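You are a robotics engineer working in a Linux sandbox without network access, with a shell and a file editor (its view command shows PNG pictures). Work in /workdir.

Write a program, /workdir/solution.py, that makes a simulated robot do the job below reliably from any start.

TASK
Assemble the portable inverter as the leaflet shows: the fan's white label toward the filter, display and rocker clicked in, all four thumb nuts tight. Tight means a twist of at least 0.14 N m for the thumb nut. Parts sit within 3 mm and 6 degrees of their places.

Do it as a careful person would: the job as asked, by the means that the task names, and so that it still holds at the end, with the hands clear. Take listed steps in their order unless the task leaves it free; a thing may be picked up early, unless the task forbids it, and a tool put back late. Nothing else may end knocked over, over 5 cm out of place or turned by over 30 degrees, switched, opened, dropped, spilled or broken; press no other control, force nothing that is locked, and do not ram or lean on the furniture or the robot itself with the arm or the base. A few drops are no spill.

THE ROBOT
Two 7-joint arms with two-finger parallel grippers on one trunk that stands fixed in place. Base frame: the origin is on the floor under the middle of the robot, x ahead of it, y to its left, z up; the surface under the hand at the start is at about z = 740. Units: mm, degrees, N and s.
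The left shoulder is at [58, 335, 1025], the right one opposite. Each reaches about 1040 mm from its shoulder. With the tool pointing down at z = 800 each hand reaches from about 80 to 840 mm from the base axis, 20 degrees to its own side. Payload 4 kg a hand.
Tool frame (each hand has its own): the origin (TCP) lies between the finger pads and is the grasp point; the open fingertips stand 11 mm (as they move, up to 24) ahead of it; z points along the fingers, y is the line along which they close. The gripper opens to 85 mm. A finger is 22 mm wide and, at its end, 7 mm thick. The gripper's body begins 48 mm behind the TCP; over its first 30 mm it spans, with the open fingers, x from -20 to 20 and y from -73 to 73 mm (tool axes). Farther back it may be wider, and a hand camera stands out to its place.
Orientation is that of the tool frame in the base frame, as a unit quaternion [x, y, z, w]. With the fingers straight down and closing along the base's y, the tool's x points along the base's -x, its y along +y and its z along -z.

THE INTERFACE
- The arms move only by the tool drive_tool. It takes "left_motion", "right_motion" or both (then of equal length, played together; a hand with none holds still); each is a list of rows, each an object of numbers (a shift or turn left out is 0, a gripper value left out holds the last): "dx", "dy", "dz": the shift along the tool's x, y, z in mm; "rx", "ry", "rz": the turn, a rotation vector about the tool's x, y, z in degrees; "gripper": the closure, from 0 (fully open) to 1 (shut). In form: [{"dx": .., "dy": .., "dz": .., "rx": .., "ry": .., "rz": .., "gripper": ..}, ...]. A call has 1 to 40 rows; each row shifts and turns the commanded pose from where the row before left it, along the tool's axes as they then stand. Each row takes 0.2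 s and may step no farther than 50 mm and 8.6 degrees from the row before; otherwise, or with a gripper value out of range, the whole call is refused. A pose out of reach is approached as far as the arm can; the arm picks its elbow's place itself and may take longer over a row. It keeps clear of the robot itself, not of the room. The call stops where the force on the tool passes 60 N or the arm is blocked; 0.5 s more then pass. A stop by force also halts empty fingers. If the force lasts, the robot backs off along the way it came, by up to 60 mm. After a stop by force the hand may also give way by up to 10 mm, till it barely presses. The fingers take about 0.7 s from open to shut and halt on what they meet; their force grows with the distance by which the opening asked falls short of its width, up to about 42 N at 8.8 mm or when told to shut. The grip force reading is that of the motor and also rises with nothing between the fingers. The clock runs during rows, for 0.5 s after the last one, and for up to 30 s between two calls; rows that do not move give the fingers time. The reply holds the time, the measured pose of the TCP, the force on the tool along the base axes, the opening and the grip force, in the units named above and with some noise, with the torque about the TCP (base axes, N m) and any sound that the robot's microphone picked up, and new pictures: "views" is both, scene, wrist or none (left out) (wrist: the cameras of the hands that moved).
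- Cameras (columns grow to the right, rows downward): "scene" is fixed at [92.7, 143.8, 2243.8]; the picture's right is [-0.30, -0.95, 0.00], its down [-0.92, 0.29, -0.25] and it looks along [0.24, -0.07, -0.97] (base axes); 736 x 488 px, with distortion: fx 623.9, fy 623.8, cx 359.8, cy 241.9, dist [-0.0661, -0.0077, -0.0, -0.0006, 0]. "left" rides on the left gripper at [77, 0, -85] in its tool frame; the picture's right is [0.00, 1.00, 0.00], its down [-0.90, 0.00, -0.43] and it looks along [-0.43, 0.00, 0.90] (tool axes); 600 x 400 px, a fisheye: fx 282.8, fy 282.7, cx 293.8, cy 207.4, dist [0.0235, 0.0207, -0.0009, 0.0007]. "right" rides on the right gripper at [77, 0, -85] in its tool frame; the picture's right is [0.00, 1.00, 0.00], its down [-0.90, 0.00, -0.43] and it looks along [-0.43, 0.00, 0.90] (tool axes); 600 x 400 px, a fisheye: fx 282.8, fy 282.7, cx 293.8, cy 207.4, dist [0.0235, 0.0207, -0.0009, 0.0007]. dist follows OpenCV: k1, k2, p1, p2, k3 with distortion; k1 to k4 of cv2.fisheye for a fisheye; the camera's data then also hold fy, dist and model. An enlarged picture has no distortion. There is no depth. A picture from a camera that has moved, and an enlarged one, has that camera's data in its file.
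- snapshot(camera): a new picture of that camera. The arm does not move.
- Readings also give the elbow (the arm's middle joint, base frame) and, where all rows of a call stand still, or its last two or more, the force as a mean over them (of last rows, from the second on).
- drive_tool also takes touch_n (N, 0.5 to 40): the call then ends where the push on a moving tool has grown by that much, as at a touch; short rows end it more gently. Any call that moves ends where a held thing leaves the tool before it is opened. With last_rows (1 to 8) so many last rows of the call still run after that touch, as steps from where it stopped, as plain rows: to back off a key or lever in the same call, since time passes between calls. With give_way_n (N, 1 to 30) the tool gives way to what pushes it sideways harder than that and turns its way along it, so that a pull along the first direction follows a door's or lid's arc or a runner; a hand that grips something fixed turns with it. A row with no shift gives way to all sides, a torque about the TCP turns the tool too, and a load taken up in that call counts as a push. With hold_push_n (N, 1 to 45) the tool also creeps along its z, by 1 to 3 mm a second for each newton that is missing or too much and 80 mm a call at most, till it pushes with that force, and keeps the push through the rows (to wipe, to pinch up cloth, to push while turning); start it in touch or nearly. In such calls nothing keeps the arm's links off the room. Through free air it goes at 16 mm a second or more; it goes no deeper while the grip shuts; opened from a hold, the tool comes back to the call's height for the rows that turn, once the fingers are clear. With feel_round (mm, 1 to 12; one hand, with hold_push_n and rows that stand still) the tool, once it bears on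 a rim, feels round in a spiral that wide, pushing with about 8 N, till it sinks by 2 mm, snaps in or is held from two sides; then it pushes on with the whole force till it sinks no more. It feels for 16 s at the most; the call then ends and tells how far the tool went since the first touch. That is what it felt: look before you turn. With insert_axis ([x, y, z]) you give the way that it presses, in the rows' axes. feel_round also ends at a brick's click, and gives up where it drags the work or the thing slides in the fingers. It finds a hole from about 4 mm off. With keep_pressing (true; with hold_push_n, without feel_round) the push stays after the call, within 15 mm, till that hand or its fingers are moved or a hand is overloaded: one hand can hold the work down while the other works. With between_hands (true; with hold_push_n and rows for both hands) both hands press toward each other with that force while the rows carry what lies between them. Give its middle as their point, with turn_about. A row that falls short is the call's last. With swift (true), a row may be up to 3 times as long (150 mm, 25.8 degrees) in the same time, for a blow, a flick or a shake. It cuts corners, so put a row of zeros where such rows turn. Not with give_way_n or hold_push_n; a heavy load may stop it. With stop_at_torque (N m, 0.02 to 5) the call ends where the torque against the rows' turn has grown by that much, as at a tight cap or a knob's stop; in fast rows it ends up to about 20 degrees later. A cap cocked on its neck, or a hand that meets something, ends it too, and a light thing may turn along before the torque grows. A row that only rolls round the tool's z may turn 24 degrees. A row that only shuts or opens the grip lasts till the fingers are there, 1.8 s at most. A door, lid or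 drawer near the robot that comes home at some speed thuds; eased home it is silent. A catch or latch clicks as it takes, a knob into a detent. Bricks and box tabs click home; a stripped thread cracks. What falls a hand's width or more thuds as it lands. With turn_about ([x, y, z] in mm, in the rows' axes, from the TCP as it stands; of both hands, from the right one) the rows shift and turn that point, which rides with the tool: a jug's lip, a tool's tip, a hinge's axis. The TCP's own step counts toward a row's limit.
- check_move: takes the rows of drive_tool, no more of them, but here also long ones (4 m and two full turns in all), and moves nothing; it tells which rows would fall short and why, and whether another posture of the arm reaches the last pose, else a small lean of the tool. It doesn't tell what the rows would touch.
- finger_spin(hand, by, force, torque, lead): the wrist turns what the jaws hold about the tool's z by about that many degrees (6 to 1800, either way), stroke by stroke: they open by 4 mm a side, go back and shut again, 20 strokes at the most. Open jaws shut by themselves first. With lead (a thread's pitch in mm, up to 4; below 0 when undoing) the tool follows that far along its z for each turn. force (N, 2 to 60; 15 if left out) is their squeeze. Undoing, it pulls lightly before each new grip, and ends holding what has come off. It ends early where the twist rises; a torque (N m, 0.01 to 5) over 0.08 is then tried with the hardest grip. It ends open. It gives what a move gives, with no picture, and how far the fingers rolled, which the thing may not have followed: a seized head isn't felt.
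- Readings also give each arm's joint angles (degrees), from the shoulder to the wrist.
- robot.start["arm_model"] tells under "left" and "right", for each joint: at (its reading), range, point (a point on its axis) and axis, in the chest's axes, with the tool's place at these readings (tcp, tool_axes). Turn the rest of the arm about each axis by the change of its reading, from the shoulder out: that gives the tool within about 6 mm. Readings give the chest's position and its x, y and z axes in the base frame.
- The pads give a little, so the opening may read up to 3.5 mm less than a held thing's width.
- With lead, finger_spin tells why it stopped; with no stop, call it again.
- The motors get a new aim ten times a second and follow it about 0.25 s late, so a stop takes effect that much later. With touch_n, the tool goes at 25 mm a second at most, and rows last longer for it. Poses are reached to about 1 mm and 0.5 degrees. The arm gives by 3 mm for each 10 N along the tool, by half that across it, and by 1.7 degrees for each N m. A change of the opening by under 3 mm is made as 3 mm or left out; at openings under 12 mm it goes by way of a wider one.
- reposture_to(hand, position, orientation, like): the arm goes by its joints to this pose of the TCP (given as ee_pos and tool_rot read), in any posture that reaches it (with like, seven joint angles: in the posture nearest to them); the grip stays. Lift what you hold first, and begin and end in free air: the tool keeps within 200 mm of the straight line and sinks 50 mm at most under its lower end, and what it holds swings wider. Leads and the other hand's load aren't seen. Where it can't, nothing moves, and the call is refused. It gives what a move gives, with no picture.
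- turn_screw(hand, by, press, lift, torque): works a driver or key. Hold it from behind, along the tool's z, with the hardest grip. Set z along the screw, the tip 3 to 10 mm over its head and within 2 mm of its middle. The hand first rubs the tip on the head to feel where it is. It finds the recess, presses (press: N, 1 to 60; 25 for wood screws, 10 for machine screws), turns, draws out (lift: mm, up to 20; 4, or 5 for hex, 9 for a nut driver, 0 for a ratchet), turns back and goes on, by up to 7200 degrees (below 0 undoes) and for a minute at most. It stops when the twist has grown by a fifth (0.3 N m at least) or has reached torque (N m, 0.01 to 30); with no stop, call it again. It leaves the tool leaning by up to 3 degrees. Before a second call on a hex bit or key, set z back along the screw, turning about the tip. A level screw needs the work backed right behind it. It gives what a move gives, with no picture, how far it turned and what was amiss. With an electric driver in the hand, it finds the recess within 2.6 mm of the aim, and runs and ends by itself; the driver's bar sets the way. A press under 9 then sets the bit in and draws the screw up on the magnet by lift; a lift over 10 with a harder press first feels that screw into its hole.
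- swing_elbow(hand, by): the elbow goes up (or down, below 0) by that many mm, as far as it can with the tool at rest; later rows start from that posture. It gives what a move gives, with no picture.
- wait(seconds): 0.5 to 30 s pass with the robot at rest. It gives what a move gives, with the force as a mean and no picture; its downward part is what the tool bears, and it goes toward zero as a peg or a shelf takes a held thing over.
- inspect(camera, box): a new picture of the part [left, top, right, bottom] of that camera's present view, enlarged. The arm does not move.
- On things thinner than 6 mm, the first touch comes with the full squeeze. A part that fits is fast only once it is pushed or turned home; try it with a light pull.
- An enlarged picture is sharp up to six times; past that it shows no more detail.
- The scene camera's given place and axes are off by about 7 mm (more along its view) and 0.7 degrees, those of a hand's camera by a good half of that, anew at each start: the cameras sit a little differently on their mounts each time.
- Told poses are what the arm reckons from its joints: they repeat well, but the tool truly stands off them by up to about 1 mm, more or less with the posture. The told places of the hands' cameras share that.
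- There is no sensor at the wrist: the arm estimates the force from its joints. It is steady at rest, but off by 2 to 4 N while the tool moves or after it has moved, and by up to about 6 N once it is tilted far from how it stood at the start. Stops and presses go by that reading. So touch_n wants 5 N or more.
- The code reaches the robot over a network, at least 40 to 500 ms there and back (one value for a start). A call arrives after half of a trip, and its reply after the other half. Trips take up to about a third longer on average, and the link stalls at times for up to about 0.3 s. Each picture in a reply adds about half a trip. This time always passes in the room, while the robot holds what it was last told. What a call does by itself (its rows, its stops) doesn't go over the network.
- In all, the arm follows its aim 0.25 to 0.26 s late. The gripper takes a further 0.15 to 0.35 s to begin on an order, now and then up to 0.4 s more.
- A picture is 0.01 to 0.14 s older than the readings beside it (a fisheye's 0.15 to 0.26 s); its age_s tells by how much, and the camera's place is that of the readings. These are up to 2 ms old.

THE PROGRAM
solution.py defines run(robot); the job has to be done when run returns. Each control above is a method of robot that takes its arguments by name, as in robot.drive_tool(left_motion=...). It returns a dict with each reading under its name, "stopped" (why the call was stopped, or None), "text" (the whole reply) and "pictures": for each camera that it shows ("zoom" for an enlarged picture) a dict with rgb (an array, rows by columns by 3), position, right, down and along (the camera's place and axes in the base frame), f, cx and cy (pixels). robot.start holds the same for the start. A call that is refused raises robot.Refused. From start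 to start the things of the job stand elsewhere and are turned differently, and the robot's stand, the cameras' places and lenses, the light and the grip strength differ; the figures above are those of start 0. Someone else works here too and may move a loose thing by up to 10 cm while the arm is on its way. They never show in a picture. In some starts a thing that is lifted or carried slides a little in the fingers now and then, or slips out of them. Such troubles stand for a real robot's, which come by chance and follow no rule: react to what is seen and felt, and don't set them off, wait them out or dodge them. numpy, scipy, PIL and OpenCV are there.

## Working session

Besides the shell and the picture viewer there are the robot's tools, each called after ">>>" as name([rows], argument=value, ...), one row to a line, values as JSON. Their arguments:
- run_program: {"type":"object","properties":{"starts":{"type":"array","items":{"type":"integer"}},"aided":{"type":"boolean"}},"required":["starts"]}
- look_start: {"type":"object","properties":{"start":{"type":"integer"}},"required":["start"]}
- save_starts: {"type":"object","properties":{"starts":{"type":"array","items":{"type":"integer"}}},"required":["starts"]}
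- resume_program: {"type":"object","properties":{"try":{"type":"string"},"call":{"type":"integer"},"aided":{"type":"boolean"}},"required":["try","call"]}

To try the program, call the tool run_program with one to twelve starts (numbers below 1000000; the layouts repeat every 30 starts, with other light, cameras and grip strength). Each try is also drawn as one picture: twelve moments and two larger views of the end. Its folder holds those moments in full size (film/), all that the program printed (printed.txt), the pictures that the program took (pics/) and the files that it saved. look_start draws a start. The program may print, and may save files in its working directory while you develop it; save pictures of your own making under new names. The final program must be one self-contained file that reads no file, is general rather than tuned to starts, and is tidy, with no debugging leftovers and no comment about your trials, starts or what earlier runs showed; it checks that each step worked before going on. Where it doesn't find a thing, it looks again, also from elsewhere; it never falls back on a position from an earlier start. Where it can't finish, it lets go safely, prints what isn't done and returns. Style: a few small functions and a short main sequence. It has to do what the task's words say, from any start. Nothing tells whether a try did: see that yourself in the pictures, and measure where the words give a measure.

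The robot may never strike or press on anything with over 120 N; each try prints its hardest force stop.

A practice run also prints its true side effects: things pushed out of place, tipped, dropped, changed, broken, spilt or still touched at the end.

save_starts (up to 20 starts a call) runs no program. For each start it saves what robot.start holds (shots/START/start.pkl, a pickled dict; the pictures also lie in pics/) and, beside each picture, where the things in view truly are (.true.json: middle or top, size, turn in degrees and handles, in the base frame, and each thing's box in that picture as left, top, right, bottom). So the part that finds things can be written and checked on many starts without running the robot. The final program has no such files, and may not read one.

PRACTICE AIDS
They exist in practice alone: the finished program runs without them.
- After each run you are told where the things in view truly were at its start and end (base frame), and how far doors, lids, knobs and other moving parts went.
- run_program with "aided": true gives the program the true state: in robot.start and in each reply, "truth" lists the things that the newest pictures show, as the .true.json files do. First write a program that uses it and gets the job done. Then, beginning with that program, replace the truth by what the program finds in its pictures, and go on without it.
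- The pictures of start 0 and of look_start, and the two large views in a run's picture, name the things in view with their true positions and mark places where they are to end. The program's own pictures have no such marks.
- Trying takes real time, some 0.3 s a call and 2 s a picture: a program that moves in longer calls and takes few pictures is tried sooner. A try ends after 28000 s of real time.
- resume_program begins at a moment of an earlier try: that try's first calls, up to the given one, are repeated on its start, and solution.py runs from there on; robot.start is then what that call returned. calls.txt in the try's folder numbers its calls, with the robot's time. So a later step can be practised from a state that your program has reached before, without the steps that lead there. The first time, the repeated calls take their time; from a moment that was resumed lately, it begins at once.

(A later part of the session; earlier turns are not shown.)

```bash
cd /workdir && cat src/a_geometry.py src/b_models.py
```

```text
"""Assembles the portable inverter. Units: mm, degrees, N; poses are 4x4 matrices."""
import contextlib
import copy
import functools
import itertools
import math
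from dataclasses import dataclass

import cv2
import numpy as np
from scipy import ndimage, optimize
from scipy.spatial.transform import Rotation

TABLE_Z = 740.0
SIDES = (1, -1)


class Trouble(Exception):
    """A step did not work out."""


# ---------------------------------------------------------------- geometry

def shift(x=0.0, y=0.0, z=0.0):
    pose = np.eye(4)
    pose[:3, 3] = x, y, z
    return pose


def turn(x=0.0, y=0.0, z=0.0):
    """The pose of a rotation vector."""
    pose = np.eye(4)
    pose[:3, :3] = cv2.Rodrigues(np.radians([x, y, z]))[0]
    return pose


def inverse(pose):
    return np.linalg.inv(pose)


def apply(pose, points):
    return np.asarray(points, float) @ pose[:3, :3].T + pose[:3, 3]


def unit(vectors):
    return vectors / (np.linalg.norm(vectors, axis=-1, keepdims=True) + 1e-12)


def span(half, middle=0.0):
    return middle - half, middle + half


def rotation_of(pose):
    return Rotation.from_matrix(pose[:3, :3]).as_rotvec(degrees=True)


def heading(vector):
    return math.degrees(math.atan2(vector[1], vector[0]))


def arccos(value):
    return math.degrees(math.acos(min(1.0, max(-1.0, value))))


def apart(a, b):
    """Distance and angle between two poses."""
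    return np.linalg.norm(a[:3, 3] - b[:3, 3]), arccos((np.sum(a[:3, :3] * b[:3, :3]) - 1) / 2)


class Shape:
    """A thing in its own frame: coloured boxes, the lines that a camera sees, and where to grip it."""

    def __init__(self, spacing=3.0, colour=""):
        self.spacing, self.colour = spacing, colour
        self.boxes, self.colours = np.zeros((0, 2, 3)), []
        self.marks = np.zeros((0, 10))  # point, direction, normal of a flat figure, radius of a rod
        self.pinches = []
        self.symmetries = [np.eye(4)]
        self.rests = [np.eye(4)]  # the ways it can lie on the table

    def line(self, start, end, radius=0.0, normal=(0, 0, 0)):
        start, end = np.array(start, float), np.array(end, float)
        count = max(1, round(2.2 * np.sqrt(np.linalg.norm(end - start) / self.spacing)))
        marks = [[*(start + (end - start) * (i + 0.8) / (count + 0.6)), *unit(end - start), *normal, radius]
                 for i in range(count)]
        self.marks = np.vstack([self.marks, marks])

    def outline(self, corners):
        for start, end in zip(corners, corners[1:] + corners[:1]):
            self.line(start, end)

    def frame(self, xs, ys, zs):
        """The edges of a box, or of a rectangle or line where ranges are single numbers."""
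        corners = list(itertools.product(*map(np.atleast_1d, (xs, ys, zs))))
        normal = (np.ptp(corners, 0) == 0) * (len(corners) == 4)
        for start, end in itertools.combinations(corners, 2):
            if np.count_nonzero(np.subtract(start, end)) == 1:
                self.line(start, end, normal=normal)

    def ring(self, centre, radius, axis=2):
        u, v = np.delete(np.eye(3), axis, 0)
        angles = np.linspace(0, 2 * np.pi, round(10 * np.sqrt(radius / self.spacing)), endpoint=False)
        marks = [[*(centre + radius * (c * u + s * v)), *(c * v - s * u), *np.eye(3)[axis], 0]
                 for c, s in zip(np.cos(angles), np.sin(angles))]
        self.marks = np.vstack([self.marks, marks])

    def solid(self, xs, ys, zs, colour=None):
        self.boxes = np.vstack([self.boxes, [np.sort([xs, ys, zs]).T]])
        self.colours = self.colours + [self.colour if colour is None else colour]
        self.corners = np.array([corner for box in self.boxes for corner in itertools.product(*box.T)])
        self.middle = (self.corners.min(0) + self.corners.max(0)) / 2
        self.radius = np.linalg.norm(self.corners - self.middle, axis=1).max()

    def box(self, xs, ys, zs, colour=None):
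        self.solid(xs, ys, zs, colour)
        self.frame(xs, ys, zs)

    def rod(self, start, end, radius, colour=None):
        self.line(start, end, radius)
        self.line(start, end, -radius)
        pad = 0.8 * radius * np.equal(start, end)
        self.solid(*zip(np.minimum(start, end) - pad, np.maximum(start, end) + pad), colour)

    def joined(self, other, pose):
        """A copy that also has the other shape's boxes, at a pose square to its axes."""
        whole = copy.copy(self)
        for box, colour in zip(other.boxes, other.colours):
            whole.solid(*apply(pose, box).T, colour)
        return whole

    def lying(self, rest, x=0.0, y=0.0, yaw=0.0):
        """Its pose on the table, with its middle over a point."""
        pose = rest @ shift(*-self.middle)
        return shift(x, y, TABLE_Z - apply(pose, self.corners)[:, 2].min()) @ turn(z=yaw) @ pose


def entries(starts, ends, boxes, margin=0.0):
    """At what share of its length each ray enters each box grown by the margin; inf if never."""
    starts = np.reshape(starts, (-1, 1, 3))
    rays = np.reshape(ends, (-1, 1, 3)) - starts + 1e-9
    low, high = (boxes[:, 0] - margin - starts) / rays, (boxes[:, 1] + margin - starts) / rays
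    enter, leave = np.minimum(low, high).max(2), np.maximum(low, high).min(2)
    return np.where((enter < leave) & (leave > 0), enter, np.inf)


def hidden(points, eye, pose, shape, margin):
    """Which points have the shape between them and the eye."""
    off_ray = np.linalg.norm(np.cross(unit(points - eye), apply(pose, shape.middle) - eye), axis=1)
    near, back = off_ray < shape.radius + 1, inverse(pose)
    near[near] = (entries(apply(back, points[near]), apply(back, eye), shape.boxes, margin) < 1).any(1)
    return near


def gap(pose, shape, others, enough=40.0):
    """The least clearance, up to enough, between a shape and other (pose, shape) pairs."""
    least, back = enough, inverse(pose)
    for other_pose, other in others:
        relative = back @ other_pose
        if math.dist(apply(relative, other.middle), shape.middle) - shape.radius - other.radius > least:
            continue
        turned = relative[:3, :3].T
        axes = np.vstack([np.eye(3), turned, np.cross(np.eye(3)[:, None], turned).reshape(9, 3)])
        axes = unit(axes[np.abs(axes).max(1) > 1e-3]).T
        between = np.abs((shape.boxes.mean(1) @ axes)[:, None] - apply(relative, other.boxes.mean(1)) @ axes)
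        widths = (np.ptp(shape.boxes, 1) @ np.abs(axes))[:, None] + np.ptp(other.boxes, 1) @ np.abs(turned @ axes)
        least = min(least, (between - widths / 2).max(2).min())
    return least


# ---------------------------------------------------------------- the parts and the hand

STUD_X, STUD_Y = 119.38, 49.66
FLOOR_Z = 5.7  # top of the chassis' base plate
HALF_TURN = [np.eye(4), turn(z=180)]


@dataclass
class Pinch:
    """Pads close along an axis on a point, and their tips pass that point by the depth."""
    point: tuple
    axis: int
    width: float
    depth: float
    cost: float = 0.0


def stud_shape():
    """What shows of a stud above the cover."""
    shape = Shape(0.3)
    shape.rod((0, 0, 1), (0, 0, 6), 2.47)
    shape.ring((0, 0, 8), 1.4)
    return shape


def chassis_shape():
    shape = Shape(3)
    shape.box(span(131), span(55.76), (2.44, FLOOR_Z), "pale")
    shape.solid(span(128), span(53), (0, 2.44))
    for a, b in itertools.product(SIDES, SIDES):
        post = a * 112.34, a * 126.44
        shape.box(post, (b * 45.16, b * 53.17), (FLOOR_Z, 80))
        shape.solid(post, (b * 46, b * 52.46), (80, 82))
        shape.frame(post, (b * 46, b * 52.46), 82)
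        for outer, inner, top in ((114.33, 117.85, 116.45), (124.43, 120.93, 122.32)):
            shape.solid((a * outer, a * inner), (b * 40.62, b * 45.16), (FLOOR_Z, 82))
            shape.frame((a * outer, a * top), (b * 40.62, b * 45.16), 82)
            shape.frame(a * outer, b * 40.62, (FLOOR_Z, 76))
        shape.rod((a * STUD_X, b * STUD_Y, 82), (a * STUD_X, b * STUD_Y, 91), 2.47)
        shape.ring((a * STUD_X, b * STUD_Y, 92), 1.4)
        shape.pinches.append(Pinch((a * STUD_X, b * 49, 74), 0, 14.1, 10))
        peg = a * 60.19 - 8.03, b * 36.62
        shape.rod((*peg, FLOOR_Z), (*peg, 10.6), 2.47)
        shape.ring((*peg, 12.63), 1.21)
    shape.frame((83.51, 117.15), span(32.85), (FLOOR_Z, 19.7))
    shape.frame((85.82, 106.84), span(30.61), FLOOR_Z)
    shape.frame((85.05, 107.49), span(31.3), 19.7)
    for xs in ((83.51, 85.4), (107.2, 109.6), (115.3, 117.15)):
        shape.solid(xs, span(32.85), (FLOOR_Z, 19.7), "dark")
    for b in SIDES:
        shape.solid((83.51, 117.15), (b * 31, b * 32.85), (FLOOR_Z, 19.7), "dark")
    return shape


def rail_shape():
    shape = Shape(1.5, "pale")
    shape.box(span(88.2), span(8.1), (0, 7.78))
    shape.solid(span(88.2), (2.56, 8.1), (0, 13))
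    shape.solid(span(88.2), (4.49, 8.1), (0, 17.75))
    shape.frame(span(88.2), (4.49, 8.1), 17.75)
    shape.frame(span(84.6), 2.56, 7.78)
    for a in SIDES:
        shape.frame(span(2.83, a * 60.17), span(2.83, -2.53), 7.78)
        shape.solid((a * 84.6, a * 88.2), span(8.1), (0, 13))
        shape.solid((a * 86.41, a * 88.2), span(8.1), (0, 17.75))
        shape.frame((a * 86.41, a * 88.2), (-8.1, 2.56), 17.75)
        shape.frame(a * 88.2, span(8.1), (7.78, 17.75))
    shape.pinches = [Pinch((x, 0, 6), 1, 16.2, 4, abs(x) / 8) for x in (0, 25, -25, 50, -50)]
    shape.rests += [turn(x=-90), turn(x=135)]
    return shape


def fan_shape():
    shape = Shape(2.5, "dark")
    corner = [(30, 20.1), (28.1, 27.6), (27.6, 28.1), (20.1, 30)]
    for x in (10, 6.46, -6.46, -10):
        shape.outline([apply(shift(z=30) @ turn(x=angle), (x, y, z)) for angle in (0, 90, 180, 270) for y, z in corner])
    for a, (y, z) in itertools.product(SIDES, corner[::3] + corner[1:2]):
        shape.solid((a * 6.46, a * 10), span(y), span(z, 30))
    shape.solid(span(9), span(27), span(27, 30))
    shape.solid((9, 10.4), span(7), span(7, 30), "label")
    shape.solid((-9, -10.1), span(7), span(7, 30), "black")
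    shape.ring((10.5, 0, 30), 10.6, 0)
    for a, b in itertools.product(SIDES, SIDES):
        shape.ring((-10, 25 * a, 30 + 25 * b), 1.74, 0)
    shape.pinches = [Pinch((0, 0, 52), 0, 20, 8), Pinch((-1, 0, 42), 1, 60, 8, 2)]
    shape.rests += [turn(y=90), turn(y=-90)]
    return shape


def filter_shape():
    shape = Shape(2, "dull")
    shape.box(span(1.9), span(30), (0, 60))
    for a in SIDES:
        shape.frame(a * 1.9, span(26), span(26, 30))
        for bar in (-9, 9):
            shape.frame(a * 1.9, span(0.9, bar), span(26, 30))
            shape.frame(a * 1.9, span(26), span(0.9, 30 + bar))
    shape.pinches = [Pinch((0, 0, 56), 0, 3.8, 3), Pinch((0, 0, 25), 1, 60, 1, 2)]
    shape.symmetries = HALF_TURN
    shape.rests = [turn(y=90)]
    return shape


def board_shape():
    shape = Shape(2)
    shape.box(span(84), span(41), (2.53, 4.13), "green")
    shape.solid(span(78), span(30), (0, 2.53))
    shape.box((0.58, 44.48), (-4.07, 10.05), (12, 47.8), "yellow")
    shape.solid((6, 39), (-11, 17), (4, 38))
    shape.box((-10.93, 55.04), (-41.04, -19.26), (28.1, 48), "pale")
    shape.solid((-10.93, 55.04), (-24, -19.26), (4, 28.1))
    shape.box((-78.74, -54.29), (-14.35, -4.68), (5, 25.2), "red")
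    shape.solid((-80, -60), (-3, 31), (4, 39))
    for x, y, top, radius in ((-4, 31.06, 39.1, 6.8), (65.7, 17.5, 30, 5.9), (67.2, 0, 30, 5.9)):
        shape.ring((x, y, top), radius)
        shape.rod((x, y, 5), (x, y, top), radius + 1)
    shape.pinches = [Pinch((14, -15.5, 44), 1, 51.1, 4.5)]
    return shape


def plate_shape():
    shape = Shape(1.5, "dark")
    shape.box(span(1.25), span(44.6), (0, 75.8))
    shape.pinches = [Pinch((0, 0, 69), 0, 2.5, 7)] + [Pinch((0, y, 37.9), 2, 75.8, 4, 1 + abs(y) / 20) for y in (0, 22, -22)]
    shape.pinches += [Pinch((0, b * 38, 34), 0, 2.5, 6, 1) for b in SIDES] + [Pinch((0, 0, 6), 0, 2.5, 6, 1)]
    return shape


def outlet_shape():
    shape = plate_shape()
    shape.box((-4.9, -1.25), span(22.9), (14, 58.4), "label")
    shape.box((1.25, 10.6), span(18.44), (19.2, 55.3))
    for y, z in ((0, 44.7), (9.55, 32.6), (-9.55, 32.6)):
        shape.ring((-4.9, y, z), 2.6, 0)
    shape.rests = [turn(y=90), turn(y=-90)]
    return shape


def louvre_shape():
    shape = plate_shape()
    for b, colour in ((1, "dark"), (-1, "red")):
        shape.rod((1.25, b * 22.08, 62.3), (19.3, b * 22.08, 62.3), 7.08, colour)
        shape.ring((19.36, b * 22.08, 62.3), 5.6, 0)
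    shape.spacing = 12
    for a, slit in itertools.product(SIDES, range(8)):
        shape.frame(a * 1.25, span(28), span(1.24, 8.39 + 5.42 * slit))
    shape.pinches += [Pinch((12.5, 0, 62.3), 1, 58.3, 7)]
    shape.pinches += [Pinch((12.5, b * 22.08, 62.3), axis, 14.1, 7, 3) for b in SIDES for axis in (1, 2)]
    shape.rests = [turn(y=-90), turn(y=74)]
    shape.rests += [turn(y=lean) @ turn(x=roll) for lean in (-40, 0, 40) for roll in (0, 90, 180, 270)]
    return shape


def cover_shape():
    shape = Shape(1.5, "blue")
    for xs, ys in (((-131.3, -100.58), span(14)), ((-59.93, 70.41), span(14)), ((90, 131.3), span(14)),
                   (span(131.3), (13.31, 55.9)), (span(131.3), (-13.31, -55.9))):
        shape.solid(xs, ys, (75.44, 77.44))
    shape.frame(span(131.3), span(55.9), 77.44)
    shape.frame((-100.58, -59.93), span(13.31), 77.44)
    shape.frame((70.41, 90), span(13.31), 77.44)
    for b in SIDES:
        shape.box(span(131.3), (b * 53.93, b * 55.9), (0, 77.4))
        shape.box((b * 36.9, b * 47.5), span(6.8), (77.44, 98), "dark")
        for a in SIDES:
            shape.frame(span(3.13, a * 119.33), span(3.13, b * 49.63), 77.44)
    shape.box(span(47.7), span(7.8), (98, 108), "dark")
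    shape.pinches = [Pinch((0, 0, 103), 1, 15.6, 11)]
    return shape


def module_shape(bezel, body, face, top, colour):
    """The display or the rocker: a body under a bezel, with a coloured face."""
    shape = Shape(0.7, "dull")
    shape.box(span(bezel), span(15.9), (11.2, 18.95))
    shape.box(span(body), span(13), (2, 11.2), "dark")
    shape.solid(span(body - 1), span(12), (0, 2))
    shape.solid(span(face[0]), span(face[1]), (18, top), colour)
    shape.frame(span(face[0]), span(face[1]), (19.1, top) if top > 20 else top)
    shape.pinches = [Pinch((0, 0, 15), 1, 31.8, 2.3), Pinch((0, 0, 15), 0, 2 * bezel, 2.3)]
    shape.symmetries = HALF_TURN
    shape.rests += [turn(x=180), turn(x=78), turn(y=78)]
    return shape


def nut_shape():
    shape = Shape(0.4, "pale")
    for x, y in ((10.3, 4), (7.8, 7.8), (4, 10.3)):
        shape.solid(span(x), span(y), (3, 12.9))
    shape.solid(span(5), span(5), (0, 3))
    shape.solid(span(1.3), span(1.3), (0, 13), "shade")
    shape.ring((0, 0, 13), 10.25)
    shape.ring((0, 0, 13), 2.82)
    shape.line((0, 0, 4), (0, 0, 11), 11.06)
    shape.line((0, 0, 4), (0, 0, 11), -11.06)
    shape.pinches = [Pinch((0, 0, 8), 1, 22, 5)]
    shape.symmetries = [turn(z=yaw) for yaw in range(0, 360, 30)]
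    shape.rests += [turn(x=90)]
    return shape


def stand_shape():
    shape = Shape(4)
    shape.box(span(80.1), span(55.9), (0, 7), "grey")
    for a, b in itertools.product(SIDES, SIDES):
        shape.box(span(7, a * 55.1), (b * 46, b * 53.1), (7, 37))
        for c in SIDES:
            shape.solid((a * 55.1 + c * 1.6, a * 55.1 + c * 5), (b * 40.56, b * 46), (7, 37))
    shape.box(span(5.38), span(33.8), (7, 20.9))
    return shape


def tip_z(opening):
    """How far the fingertips stand ahead of the TCP."""
    return math.sqrt(57.5 ** 2 - (opening / 2 - 5.6) ** 2) - 33.2


@functools.cache
def finger_shape(opening):
    shape, inner, tip = Shape(0.5), opening / 2, tip_z(opening)
    for b in SIDES:
        shape.solid(span(11), (b * inner, b * (inner + 7.2)), (tip - 37.5, tip))
        shape.solid(span(7.5), (b * inner, b * (inner + 14)), (tip - 38, tip - 6))
        shape.solid(span(20), (b * inner, b * (inner + 33)), (tip - 58, tip - 37))
    shape.solid(span(20), span(max(50, inner + 31)), (-95, tip - 58))
    shape.solid(span(20), span(69), (-100, -52))
    return shape


@functools.cache
def hand_shape(opening):
    """Fingers, body, cameras and wrist, the latter with some room around them."""
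    shape = copy.copy(finger_shape(opening))
    shape.solid(span(41), span(41), (-150, -58))
    shape.solid((-57, 70), span(20), (-120, -74))
    shape.solid((60, 106), span(21), (-116, -70))
    shape.solid((-48, 87), span(52), (-200, -130))
    shape.solid(span(50), span(50), (-360, -150))
    return shape


def pad_shape():
    """The lines that a hand's camera sees on its own open fingers."""
    shape = Shape(1.5)
    for b in SIDES:
        shape.solid(span(11), (b * 42.75, b * 49.4), (-26.45, 5))
        shape.frame(-11, b * 42.75, (-18, 5))
        for y in (42.75, 44.35, 49.4):
            shape.frame(11, b * y, (-26.45, 5))
    shape.spacing = 0.3
    for b in SIDES:
        shape.frame(11, (b * 44.35, b * 49.4), -26.45)
        shape.frame(10, (b * 43.25, b * 48.9), 9.1)
    return shape
```

```bash
cd /workdir && cat src/c_edges.py src/d_find.py
```

```text
# ---------------------------------------------------------------- fitting shapes to pictures

FLAT, FREE = (0, 1, 5), (0, 1, 2, 3, 4, 5)  # freedoms: shifts along and turns about x, y, z


def camera_pose(picture):
    pose = np.eye(4)
    pose[:3] = np.stack([picture[key] for key in ("right", "down", "along", "position")], 1)
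    return pose


def sample(image, pixels, outside=0):
    flat = np.asarray(pixels, np.float32).reshape(-1, 2)
    padded = np.pad(flat, ((0, 1024 - len(flat) % 1024), (0, 0))).reshape(-1, 1024, 2)
    values = cv2.remap(image, padded, None, cv2.INTER_LINEAR, borderValue=outside)
    return values.reshape(-1, *image.shape[2:])[:len(flat)].reshape(pixels.shape[:-1] + image.shape[2:])


class View:
    """An enlarged picture, with its camera's pose and the tints that the table has in it."""

    def __init__(self, picture, pose, table_tint=None):
        self.focal, self.centre = picture["f"], np.array([picture["cx"], picture["cy"]])
        self.pose, self.table_tint = pose, table_tint
        self.image = cv2.GaussianBlur(np.asarray(picture["rgb"], np.float32), (0, 0), 0.7)
        slopes = np.linalg.norm(self.image[::4, 2:] - self.image[::4, :-2], axis=2) / 2
        self.grain = max(1.5, 2.2 * float(np.percentile(slopes, 40)))
        self.open = np.pad(np.ones_like(self.image[4:-4, 4:-4, 0]), 4)

    def block(self, pose, shape):
        """Marks what the shape hides as out of sight."""
        for corners in apply(pose, shape.corners).reshape(-1, 8, 3):
            if ((corners - self.eye) @ self.pose[:3, 2]).min() > 1:
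                cv2.fillConvexPoly(self.open, cv2.convexHull(self.project(corners).astype(np.int32)), 0)

    @property
    def eye(self):
        return self.pose[:3, 3]

    def tints(self):
        """Brightness, red against blue, and green against both, as logarithms."""
        mix = np.float32([[1 / 3, 1 / 3, 1 / 3], [1, 0, -1], [-0.5, 1, -0.5]])
        return np.log(cv2.GaussianBlur(self.image, (0, 0), 0.8) + 6) @ mix.T

    def distances(self):
        """For eight directions, quarter pixels to the nearest edge that runs that way."""
        dx, dy = cv2.Sobel(self.image, -1, 1, 0), cv2.Sobel(self.image, -1, 0, 1)
        edges = cv2.Canny(dx.astype(np.int16), dy.astype(np.int16), 7 * self.grain, 12 * self.grain, L2gradient=True) > 0
        doubled = np.angle(np.sum((dy[edges] - 1j * dx[edges]) ** 2, axis=1))
        maps = np.ones((8, *edges.shape), np.uint8)
        for sector, blank in enumerate(maps):
            blank[edges] = np.cos(doubled - sector * np.pi / 4) < 0.77
            blank[:] = np.minimum(4 * cv2.distanceTransform(blank, cv2.DIST_L2, 3), 255)
        return maps

    def project(self, points):
        local = (points - self.eye) @ self.pose[:3, :3]
        return self.centre + self.focal * local[..., :2] / np.maximum(local[..., 2:], 1)

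    def sees(self, points, others=()):
        seen = sample(self.open, self.project(points)) > 0.99
        for pose, shape in others:
            seen[seen] = ~hidden(points[seen], self.eye, pose, shape, 0.5)
        return seen


def marks_from(view, shape, pose):
    """Places and directions of the shape's marks, round outlines as this view has them."""
    points, ways = apply(pose, shape.marks[:, :3]), shape.marks[:, 3:6] @ pose[:3, :3].T
    return points + shape.marks[:, 9:] * unit(np.cross(ways, points - view.eye)), ways


def visible_marks(view, shape, pose, others=()):
    points, ways = marks_from(view, shape, pose)
    sights, normals = unit(points - view.eye), shape.marks[:, 6:9] @ pose[:3, :3].T
    end_on = np.abs((sights * ways).sum(1)) > 0.97
    edge_on = np.abs((sights * normals).sum(1)) < 0.25 * normals.any(1)
    seen = view.sees(points, others) & ~end_on & ~edge_on
    seen[seen] = ~hidden(points[seen], view.eye, pose, shape, -0.05)
    return seen


def scan_across(view, points, ways, reach):
    """Slope of the picture across each mark, and pixels across it per mm that it moves."""
    pixels = view.project(points)
    along = unit(view.project(points + 0.1 * ways) - pixels)
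    across = along[:, ::-1] * [-1, 1]
    grid = pixels[:, None] + np.arange(-reach - 1, reach + 2)[:, None] * across[:, None]
    limit = np.array(view.image.shape[1::-1]) - 1
    colours = sum(sample(view.image, np.clip(grid + k * along[:, None], 0, limit)) for k in (-3, -1, 1, 3)) / 4
    slopes = np.linalg.norm(colours[:, 2:] - colours[:, :-2], axis=2) / (2 * view.grain)
    gains = np.stack([((view.project(points + 0.1 * axis) - pixels) * across).sum(1) / 0.1 for axis in np.eye(3)], 1)
    return slopes, gains


def scan(views, shape, pose, reach, others):
    """Slopes across all marks in sight, and how the six freedoms move the marks."""
    slopes, gains = [], []
    for view in views:
        points, ways = marks_from(view, shape, pose)
        seen = visible_marks(view, shape, pose, others)
        slope, gain = scan_across(view, points[seen], ways[seen], reach)
        levers = points[seen] - apply(pose, shape.middle)
        slopes.append(slope)
        gains.append(np.hstack([gain, np.radians(np.cross(levers, gain))]))
    return np.vstack(slopes), np.vstack(gains)


def nearest_edges(slopes, spread):
    """For each mark, the offset in pixels of the likeliest edge and how clear that edge is."""
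    left, middle, right = slopes[:, :-2], slopes[:, 1:-1], slopes[:, 2:]
    clear = np.where((middle >= left) & (middle > right), middle ** 2 / (1 + middle ** 2), 0)
    offsets = np.arange(middle.shape[1]) - middle.shape[1] // 2 + np.clip(
        (right - left) / (2 * np.maximum(2 * middle - left - right, 1e-6)), -0.5, 0.5)
    best = (clear * middle ** 0.25 * np.exp(-0.5 * (offsets / spread) ** 2)).argmax(1)
    rows = np.arange(len(best))
    return offsets[rows, best], clear[rows, best]


def moved(shape, pose, step):
    middle = apply(pose, shape.middle)
    return shift(*(middle + step[:3])) @ turn(*step[3:]) @ shift(*-middle) @ pose


@dataclass
class Fit:
    pose: np.ndarray
    support: float  # share of the marks in sight that lie on an edge of the picture


def refine(views, shape, pose, freedoms=FLAT, others=(), spreads=(4, 3, 2, 1.5, 1, 1)):
    """Draws the shape onto the nearest edges."""
    for spread in spreads:
        slopes, gains = scan(views, shape, pose, int(2 * spread) + 2, others)
        if len(slopes) < 12:
            return Fit(pose, 0.0)
        offsets, clear = nearest_edges(slopes, spread)
        gains, step = gains[:, freedoms], np.zeros(len(freedoms))
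        for _ in range(4):
            weights = clear ** 2 / (1 + ((offsets - gains @ step) / (0.7 * spread)) ** 2) ** 2
            weighted = gains.T * weights
            step = np.linalg.solve(weighted @ gains + 0.3 * np.eye(len(step)), weighted @ offsets)
        pose = moved(shape, pose, step @ np.eye(6)[list(freedoms)])
    return Fit(pose, float(np.sum(clear * np.exp(-0.5 * ((offsets - gains @ step) / 1.2) ** 2)) / (len(clear) + 5)))


def edge_distances(view, points, ways):
    """For marks at many poses, the pixels to the nearest edge that runs their way."""
    pixels = view.project(points)
    along = view.project(points + ways) - pixels
    sector = np.rint(np.arctan2(along[..., 1], along[..., 0]) * (8 / np.pi)).astype(int) % 8
    column, row = np.clip(pixels + 0.5, 0, np.array(view.open.shape[::-1]) - 1).astype(int).transpose(2, 0, 1)
    return view.distances[sector, row, column] / np.float32(4)


def snap(views, shape, pose, spans, others=()):
    """The pose within the spans of the six freedoms that puts most marks on edges."""
    random, middle, sights = np.random.default_rng(0), apply(pose, shape.middle), []
    for view in views:
        chosen = random.permutation(np.flatnonzero(visible_marks(view, shape, pose, others)))[:180 // len(views)]
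        points, ways = marks_from(view, shape, pose)
        sights.append((view, points[chosen] - middle, ways[chosen]))
    reach = max(view.focal / math.dist(view.eye, middle) for view in views) * (
        max(spans[:3]) + math.radians(max(spans[3:])) * shape.radius / 2)
    steps = random.uniform(-1, 1, (2500, 6)) * spans
    steps[0] = 0
    for blur in np.geomspace(max(reach / 7, 2), 1.2, 7):
        turns = Rotation.from_rotvec(-steps[:, 3:], degrees=True).as_matrix()
        distances = np.hstack([edge_distances(view, points @ turns + middle + steps[:, None, :3], ways @ turns)
                               for view, points, ways in sights])
        best = steps[np.argsort(-np.sum(1 / (1 + distances / blur), axis=1), kind="stable")[:30]]
        nudged = np.repeat(best, 20, 0) + random.normal(size=(600, 6)) * spans * 0.7 * blur / reach
        slides = np.hstack([pose[:3, :3].T, np.zeros((3, 3))]) * spans  # long edges leave these ways loose
        slid = best[random.integers(5, size=150)] + random.uniform(-1, 1, (150, 1)) * np.tile(slides, (50, 1))
        steps = np.clip(np.vstack([best, nudged, slid]), -np.array(spans), spans)
    return moved(shape, pose, steps[0])


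def fit(views, shape, pose, spans, others=()):
    """Finds the shape near a pose; a span of 0 fixes that freedom."""
    freedoms = tuple(np.flatnonzero(spans))
    near = refine(views, shape, pose, freedoms, others)
    far = refine(views, shape, snap(views, shape, pose, spans, others), freedoms, others)
    return far if far.support > near.support + 0.015 else near


def flat(mm, degrees):
    return mm, mm, 0, 0, 0, degrees


def free(mm, degrees):
    return mm, mm, mm, degrees, degrees, degrees


def mount_error(pad_views, tool, views, shape, guess):
    """How a hand's camera is off its told place, judged by the pads and by a thing on the table."""
    pads = pad_shape()
    seen_pads = Fit(tool, 0.0)
    for mm in (13, 6, 3):
        seen_pads = fit(pad_views, pads, seen_pads.pose, (mm, mm, 13, 0, 0, 1.5))
    seen_pads = refine(pad_views, pads, seen_pads.pose, FREE)
    seen = [refine([view], shape, fit([view], shape, guess, (20, 20, 10, 0, 0, 3)).pose, FREE) for view in views]

    def pose_of(values):
        return shift(*values[:3]) @ turn(*values[3:6])

    def miss(view, error, marks, true_pose, seen_pose):
        told_pose = view.pose @ inverse(view.pose @ error) @ true_pose
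        return (view.project(apply(told_pose, marks)) - view.project(apply(seen_pose, marks))).ravel() / view.focal

    def misses(values):
        error, pose = pose_of(values), guess @ shift(*values[6:8]) @ turn(z=values[8])
        return np.hstack([miss(pad_views[0], error, pads.marks[:, :3], tool, seen_pads.pose) / 2,
                          *(miss(view, error, shape.marks[::8, :3], pose, found.pose) for view, found in zip(views, seen))])

    result = optimize.least_squares(misses, np.zeros(9))
    mount_error.info=[round(f.support,2) for f in [seen_pads,*seen]],np.round(result.fun.std()*1000,2)  #DEV
    if min(found.support for found in [seen_pads, *seen]) < 0.25 or result.fun.std() > 0.002:
        raise Trouble("the camera's place is not clear")
    return pose_of(result.x)


# ---------------------------------------------------------------- finding things

ANY = (-9, 9)
NEUTRAL = ((-0.5, -0.12), (-0.12, 0.01))
COLOURS = {  # ranges of the three tints, less those of the table
    "table": ((-0.75, 0.45), (-0.09, 0.13), (-0.045, 0.045)),
    "pale": ((-0.55, 9), (-0.5, -0.1), (-0.12, 0.0)),
    "grey": ((-0.55, 0.3), (-0.5, -0.22), (-0.12, 0.0)),
    "dull": ((-9, 0.15), *NEUTRAL),
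    "dark": ((-9, -0.35), (-0.55, -0.05), (-0.14, 0.04)),
    "shade": ((-9, -0.15), ANY, ANY),
    "black": ((-9, -0.7), ANY, ANY),
    "label": ((-0.6, 9), ANY, ANY),
    "blue": (ANY, (-9, -0.6), ANY),
    "mint": ((-0.4, 9), (-0.36, -0.12), (0.0, 0.16)),
    "green": (ANY, (-0.9, 0.0), (0.04, 9)),
    "yellow": (ANY, (0.25, 9), (0.08, 9)),
    "red": (ANY, (0.0, 9), (-9, -0.16)),
}
CELL = 3.0
GRID = np.stack(np.meshgrid(np.arange(200, 1000, CELL), np.arange(-720, 780, CELL), indexing="ij"), -1)


def looks(view, colour, pixels):
    """From 0 to 1, how well these pixels match a colour."""
    tints = sample(view.tints, pixels) - view.table_tint
    low, high = np.float32(COLOURS[colour]).T
    inside = np.clip(0.5 + np.minimum(tints - low, high - tints) / np.float32([0.25, 0.06, 0.03]), 0, 1)
    return inside[..., 0] * inside[..., 1] * inside[..., 2]


def table_tint(views):
    """The tints of the bare table, the commonest warm colour in the views."""
    tints = np.vstack([view.tints[::5, ::5].reshape(-1, 3) for view in views])
    tints = tints[(tints[:, 0] > 4) & (np.abs(tints[:, 1] - 0.25) < 0.45) & (np.abs(tints[:, 2]) < 0.15)]
    warm = tints[:, 1] > np.percentile(tints[:, 1], 85) - 0.07
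    return np.median(tints[warm], axis=0)


def first_hits(shape, pose, starts, ends):
    """For rays that meet the shape: which rays, where, and on what colour."""
    shares = entries(apply(inverse(pose), starts), apply(inverse(pose), ends), shape.boxes)
    hit = np.isfinite(shares.min(1))
    points = (starts + (ends - starts) * np.where(hit, shares.min(1), 0)[:, None])[hit]
    return hit, points, np.array(shape.colours)[shares.argmin(1)[hit]]


def likeness(views, shape, pose, others=()):
    """From 0 to 1, how well the views show the shape's colours at this pose."""
    steps = np.linspace(-shape.radius, shape.radius, 36)
    fan_out = np.stack(np.meshgrid(steps, steps), -1).reshape(-1, 2)
    matches = {}
    for view in views:
        ends = apply(pose, shape.middle) + fan_out @ view.pose[:3, :2].T
        _, points, colours = first_hits(shape, pose, view.eye, ends)
        seen = view.sees(points, others)
        for colour in set(colours[seen]) - {""}:
            matches.setdefault(colour, []).extend(looks(view, colour, view.project(points[seen & (colours == colour)])))
    weights = [min(len(values), 15) * len(values) ** 0.25 for values in matches.values()]
    return np.average([np.mean(values) for values in matches.values()], weights=weights) if matches else 0.0


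def top_pattern(shape, rest):
    """Weighted (point, colour) samples of a lying shape and the table round it, as seen from above."""
    steps, pitch = np.linspace(-shape.radius - 9, shape.radius + 9, 90, retstep=True)
    plane = np.stack(np.meshgrid(steps, steps, TABLE_Z), -1).reshape(-1, 3)
    hit, points, colours = first_hits(shape, shape.lying(rest), plane + (0, 0, 300), plane)
    outside = ndimage.distance_transform_edt(~hit.reshape(90, 90)).ravel() * pitch
    groups = {colour: points[colours == colour] for colour in sorted(set(colours) - {""})}
    shares = {colour: len(group) ** 0.3 for colour, group in groups.items()}
    groups["table"], shares["table"] = plane[(outside > 4) & (outside < 9)], 0.7 * sum(shares.values())
    pattern = []
    for colour, group in groups.items():
        chosen = np.random.default_rng(0).permutation(group)[:30]
        pattern += [(point, colour, shares[colour] / sum(shares.values()) / len(chosen)) for point in chosen]
    return pattern


class Survey:
    """Views of the table, laid out as maps of how much each cell looks like a colour at a height."""

    def __init__(self, views):
        self.views = views
        self.bare = self.layer("table", TABLE_Z)[0]

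    def layer(self, colour, z):
        """The best and the mean match over the views that show each cell."""
        points = np.dstack([GRID, np.full(GRID.shape[:2], z)])
        best, total, count = np.zeros((3, *GRID.shape[:2]), np.float32)
        for view in self.views:
            pixels = view.project(points)
            seen = sample(view.open, pixels)
            match = seen * looks(view, colour, pixels)
            best, total, count = np.maximum(best, match), total + match, count + seen
        return best, total / np.maximum(count, 1)

    def guesses(self, shape, rest, taken, barred, count=4):
        """The likeliest poses for the shape lying that way, outside the cells that are taken or barred."""
        border = int(shape.radius * 1.5 / CELL) + 6

        @functools.cache
        def layer(colour, z):
            match = self.bare if colour == "table" else sum(self.layer(colour, z)) / 2 * (1 - 0.7 * self.bare)
            return np.pad(np.where(taken, np.float32(0.6 * (colour == "table")), match * ~barred), border)

        pattern, (rows, columns) = top_pattern(shape, rest), self.bare.shape
        scores, yaws = np.zeros((2, rows, columns), np.float32)
        for yaw in np.linspace(0, 360, 4 * int(4 + shape.radius / 9), endpoint=False):
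            score, turned = np.zeros_like(scores), turn(z=yaw)
            for point, colour, weight in pattern:
                i, j = np.rint(apply(turned, point)[:2] / CELL).astype(int) + border
                score += np.float32(weight) * layer(colour, 8 * round(point[2] / 8))[i:i + rows, j:j + columns]
            yaws[score > scores] = yaw
            scores = np.maximum(scores, score)
        for _ in range(count):
            peak = np.unravel_index(scores.argmax(), scores.shape)
            if scores[peak] > 0.5:
                yield shape.lying(rest, *GRID[peak], yaws[peak])
            scores[np.linalg.norm(GRID - GRID[peak], axis=2) < 20] = 0


def on_open_table(views, shape, pose, others):
    """From 0 to 1, how much of what is seen just round the shape is bare table."""
    outline = cv2.convexHull(np.float32(apply(pose, shape.corners)[:, :2]))[:, 0]
    points = np.linspace(outline, np.roll(outline, 1, 0), 6, endpoint=False).reshape(-1, 2)
    points = np.insert(points + 8 * unit(points - points.mean(0)), 2, TABLE_Z, axis=1)
    matches = [looks(view, "table", view.project(points[view.sees(points, [*others, (pose, shape)])])) for view in views]
    return np.mean(np.hstack([*matches, np.ones(8)]))


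def best_views(views, shape, pose, count=3):
    """The views that show most of the shape, the nearer ones first."""
    corners = apply(pose, shape.corners)
    merits = [view.sees(corners).mean() ** 2 / math.dist(view.eye, corners.mean(0)) for view in views]
    return [views[i] for i in np.argsort(merits)[::-1][:count] if merits[i] > 0] or views[:1]


def recognise(views, shape, pose, spans, others=()):
    """Fits the shape near a pose, either way round; the support also counts the colours on and round it."""
    views, fits = best_views(views, shape, pose), []
    for yaw in (0, 180) if len(shape.symmetries) == 1 else (0,):
        found = fit(views, shape, moved(shape, pose, np.array([0, 0, 0, 0, 0, yaw])), spans, others)
        setting = min(1.0, 0.25 + on_open_table(views, shape, found.pose, others))
        fits.append(Fit(found.pose, found.support * likeness(views, shape, found.pose, others) * setting))
    return max(fits, key=lambda found: found.support)


def footprint(pairs, grown=0):
    """The cells under these (pose, shape) pairs."""
    cells = np.zeros(GRID.shape[:2], np.uint8)
    for pose, shape in pairs:
        corners = (apply(pose, shape.corners)[:, :2] - GRID[0, 0]) / CELL
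        cv2.fillConvexPoly(cells, cv2.convexHull(np.rint(corners[:, ::-1]).astype(np.int32)), 1)
    return ndimage.maximum_filter(cells, 2 * round(grown / CELL) + 1) > 0
```

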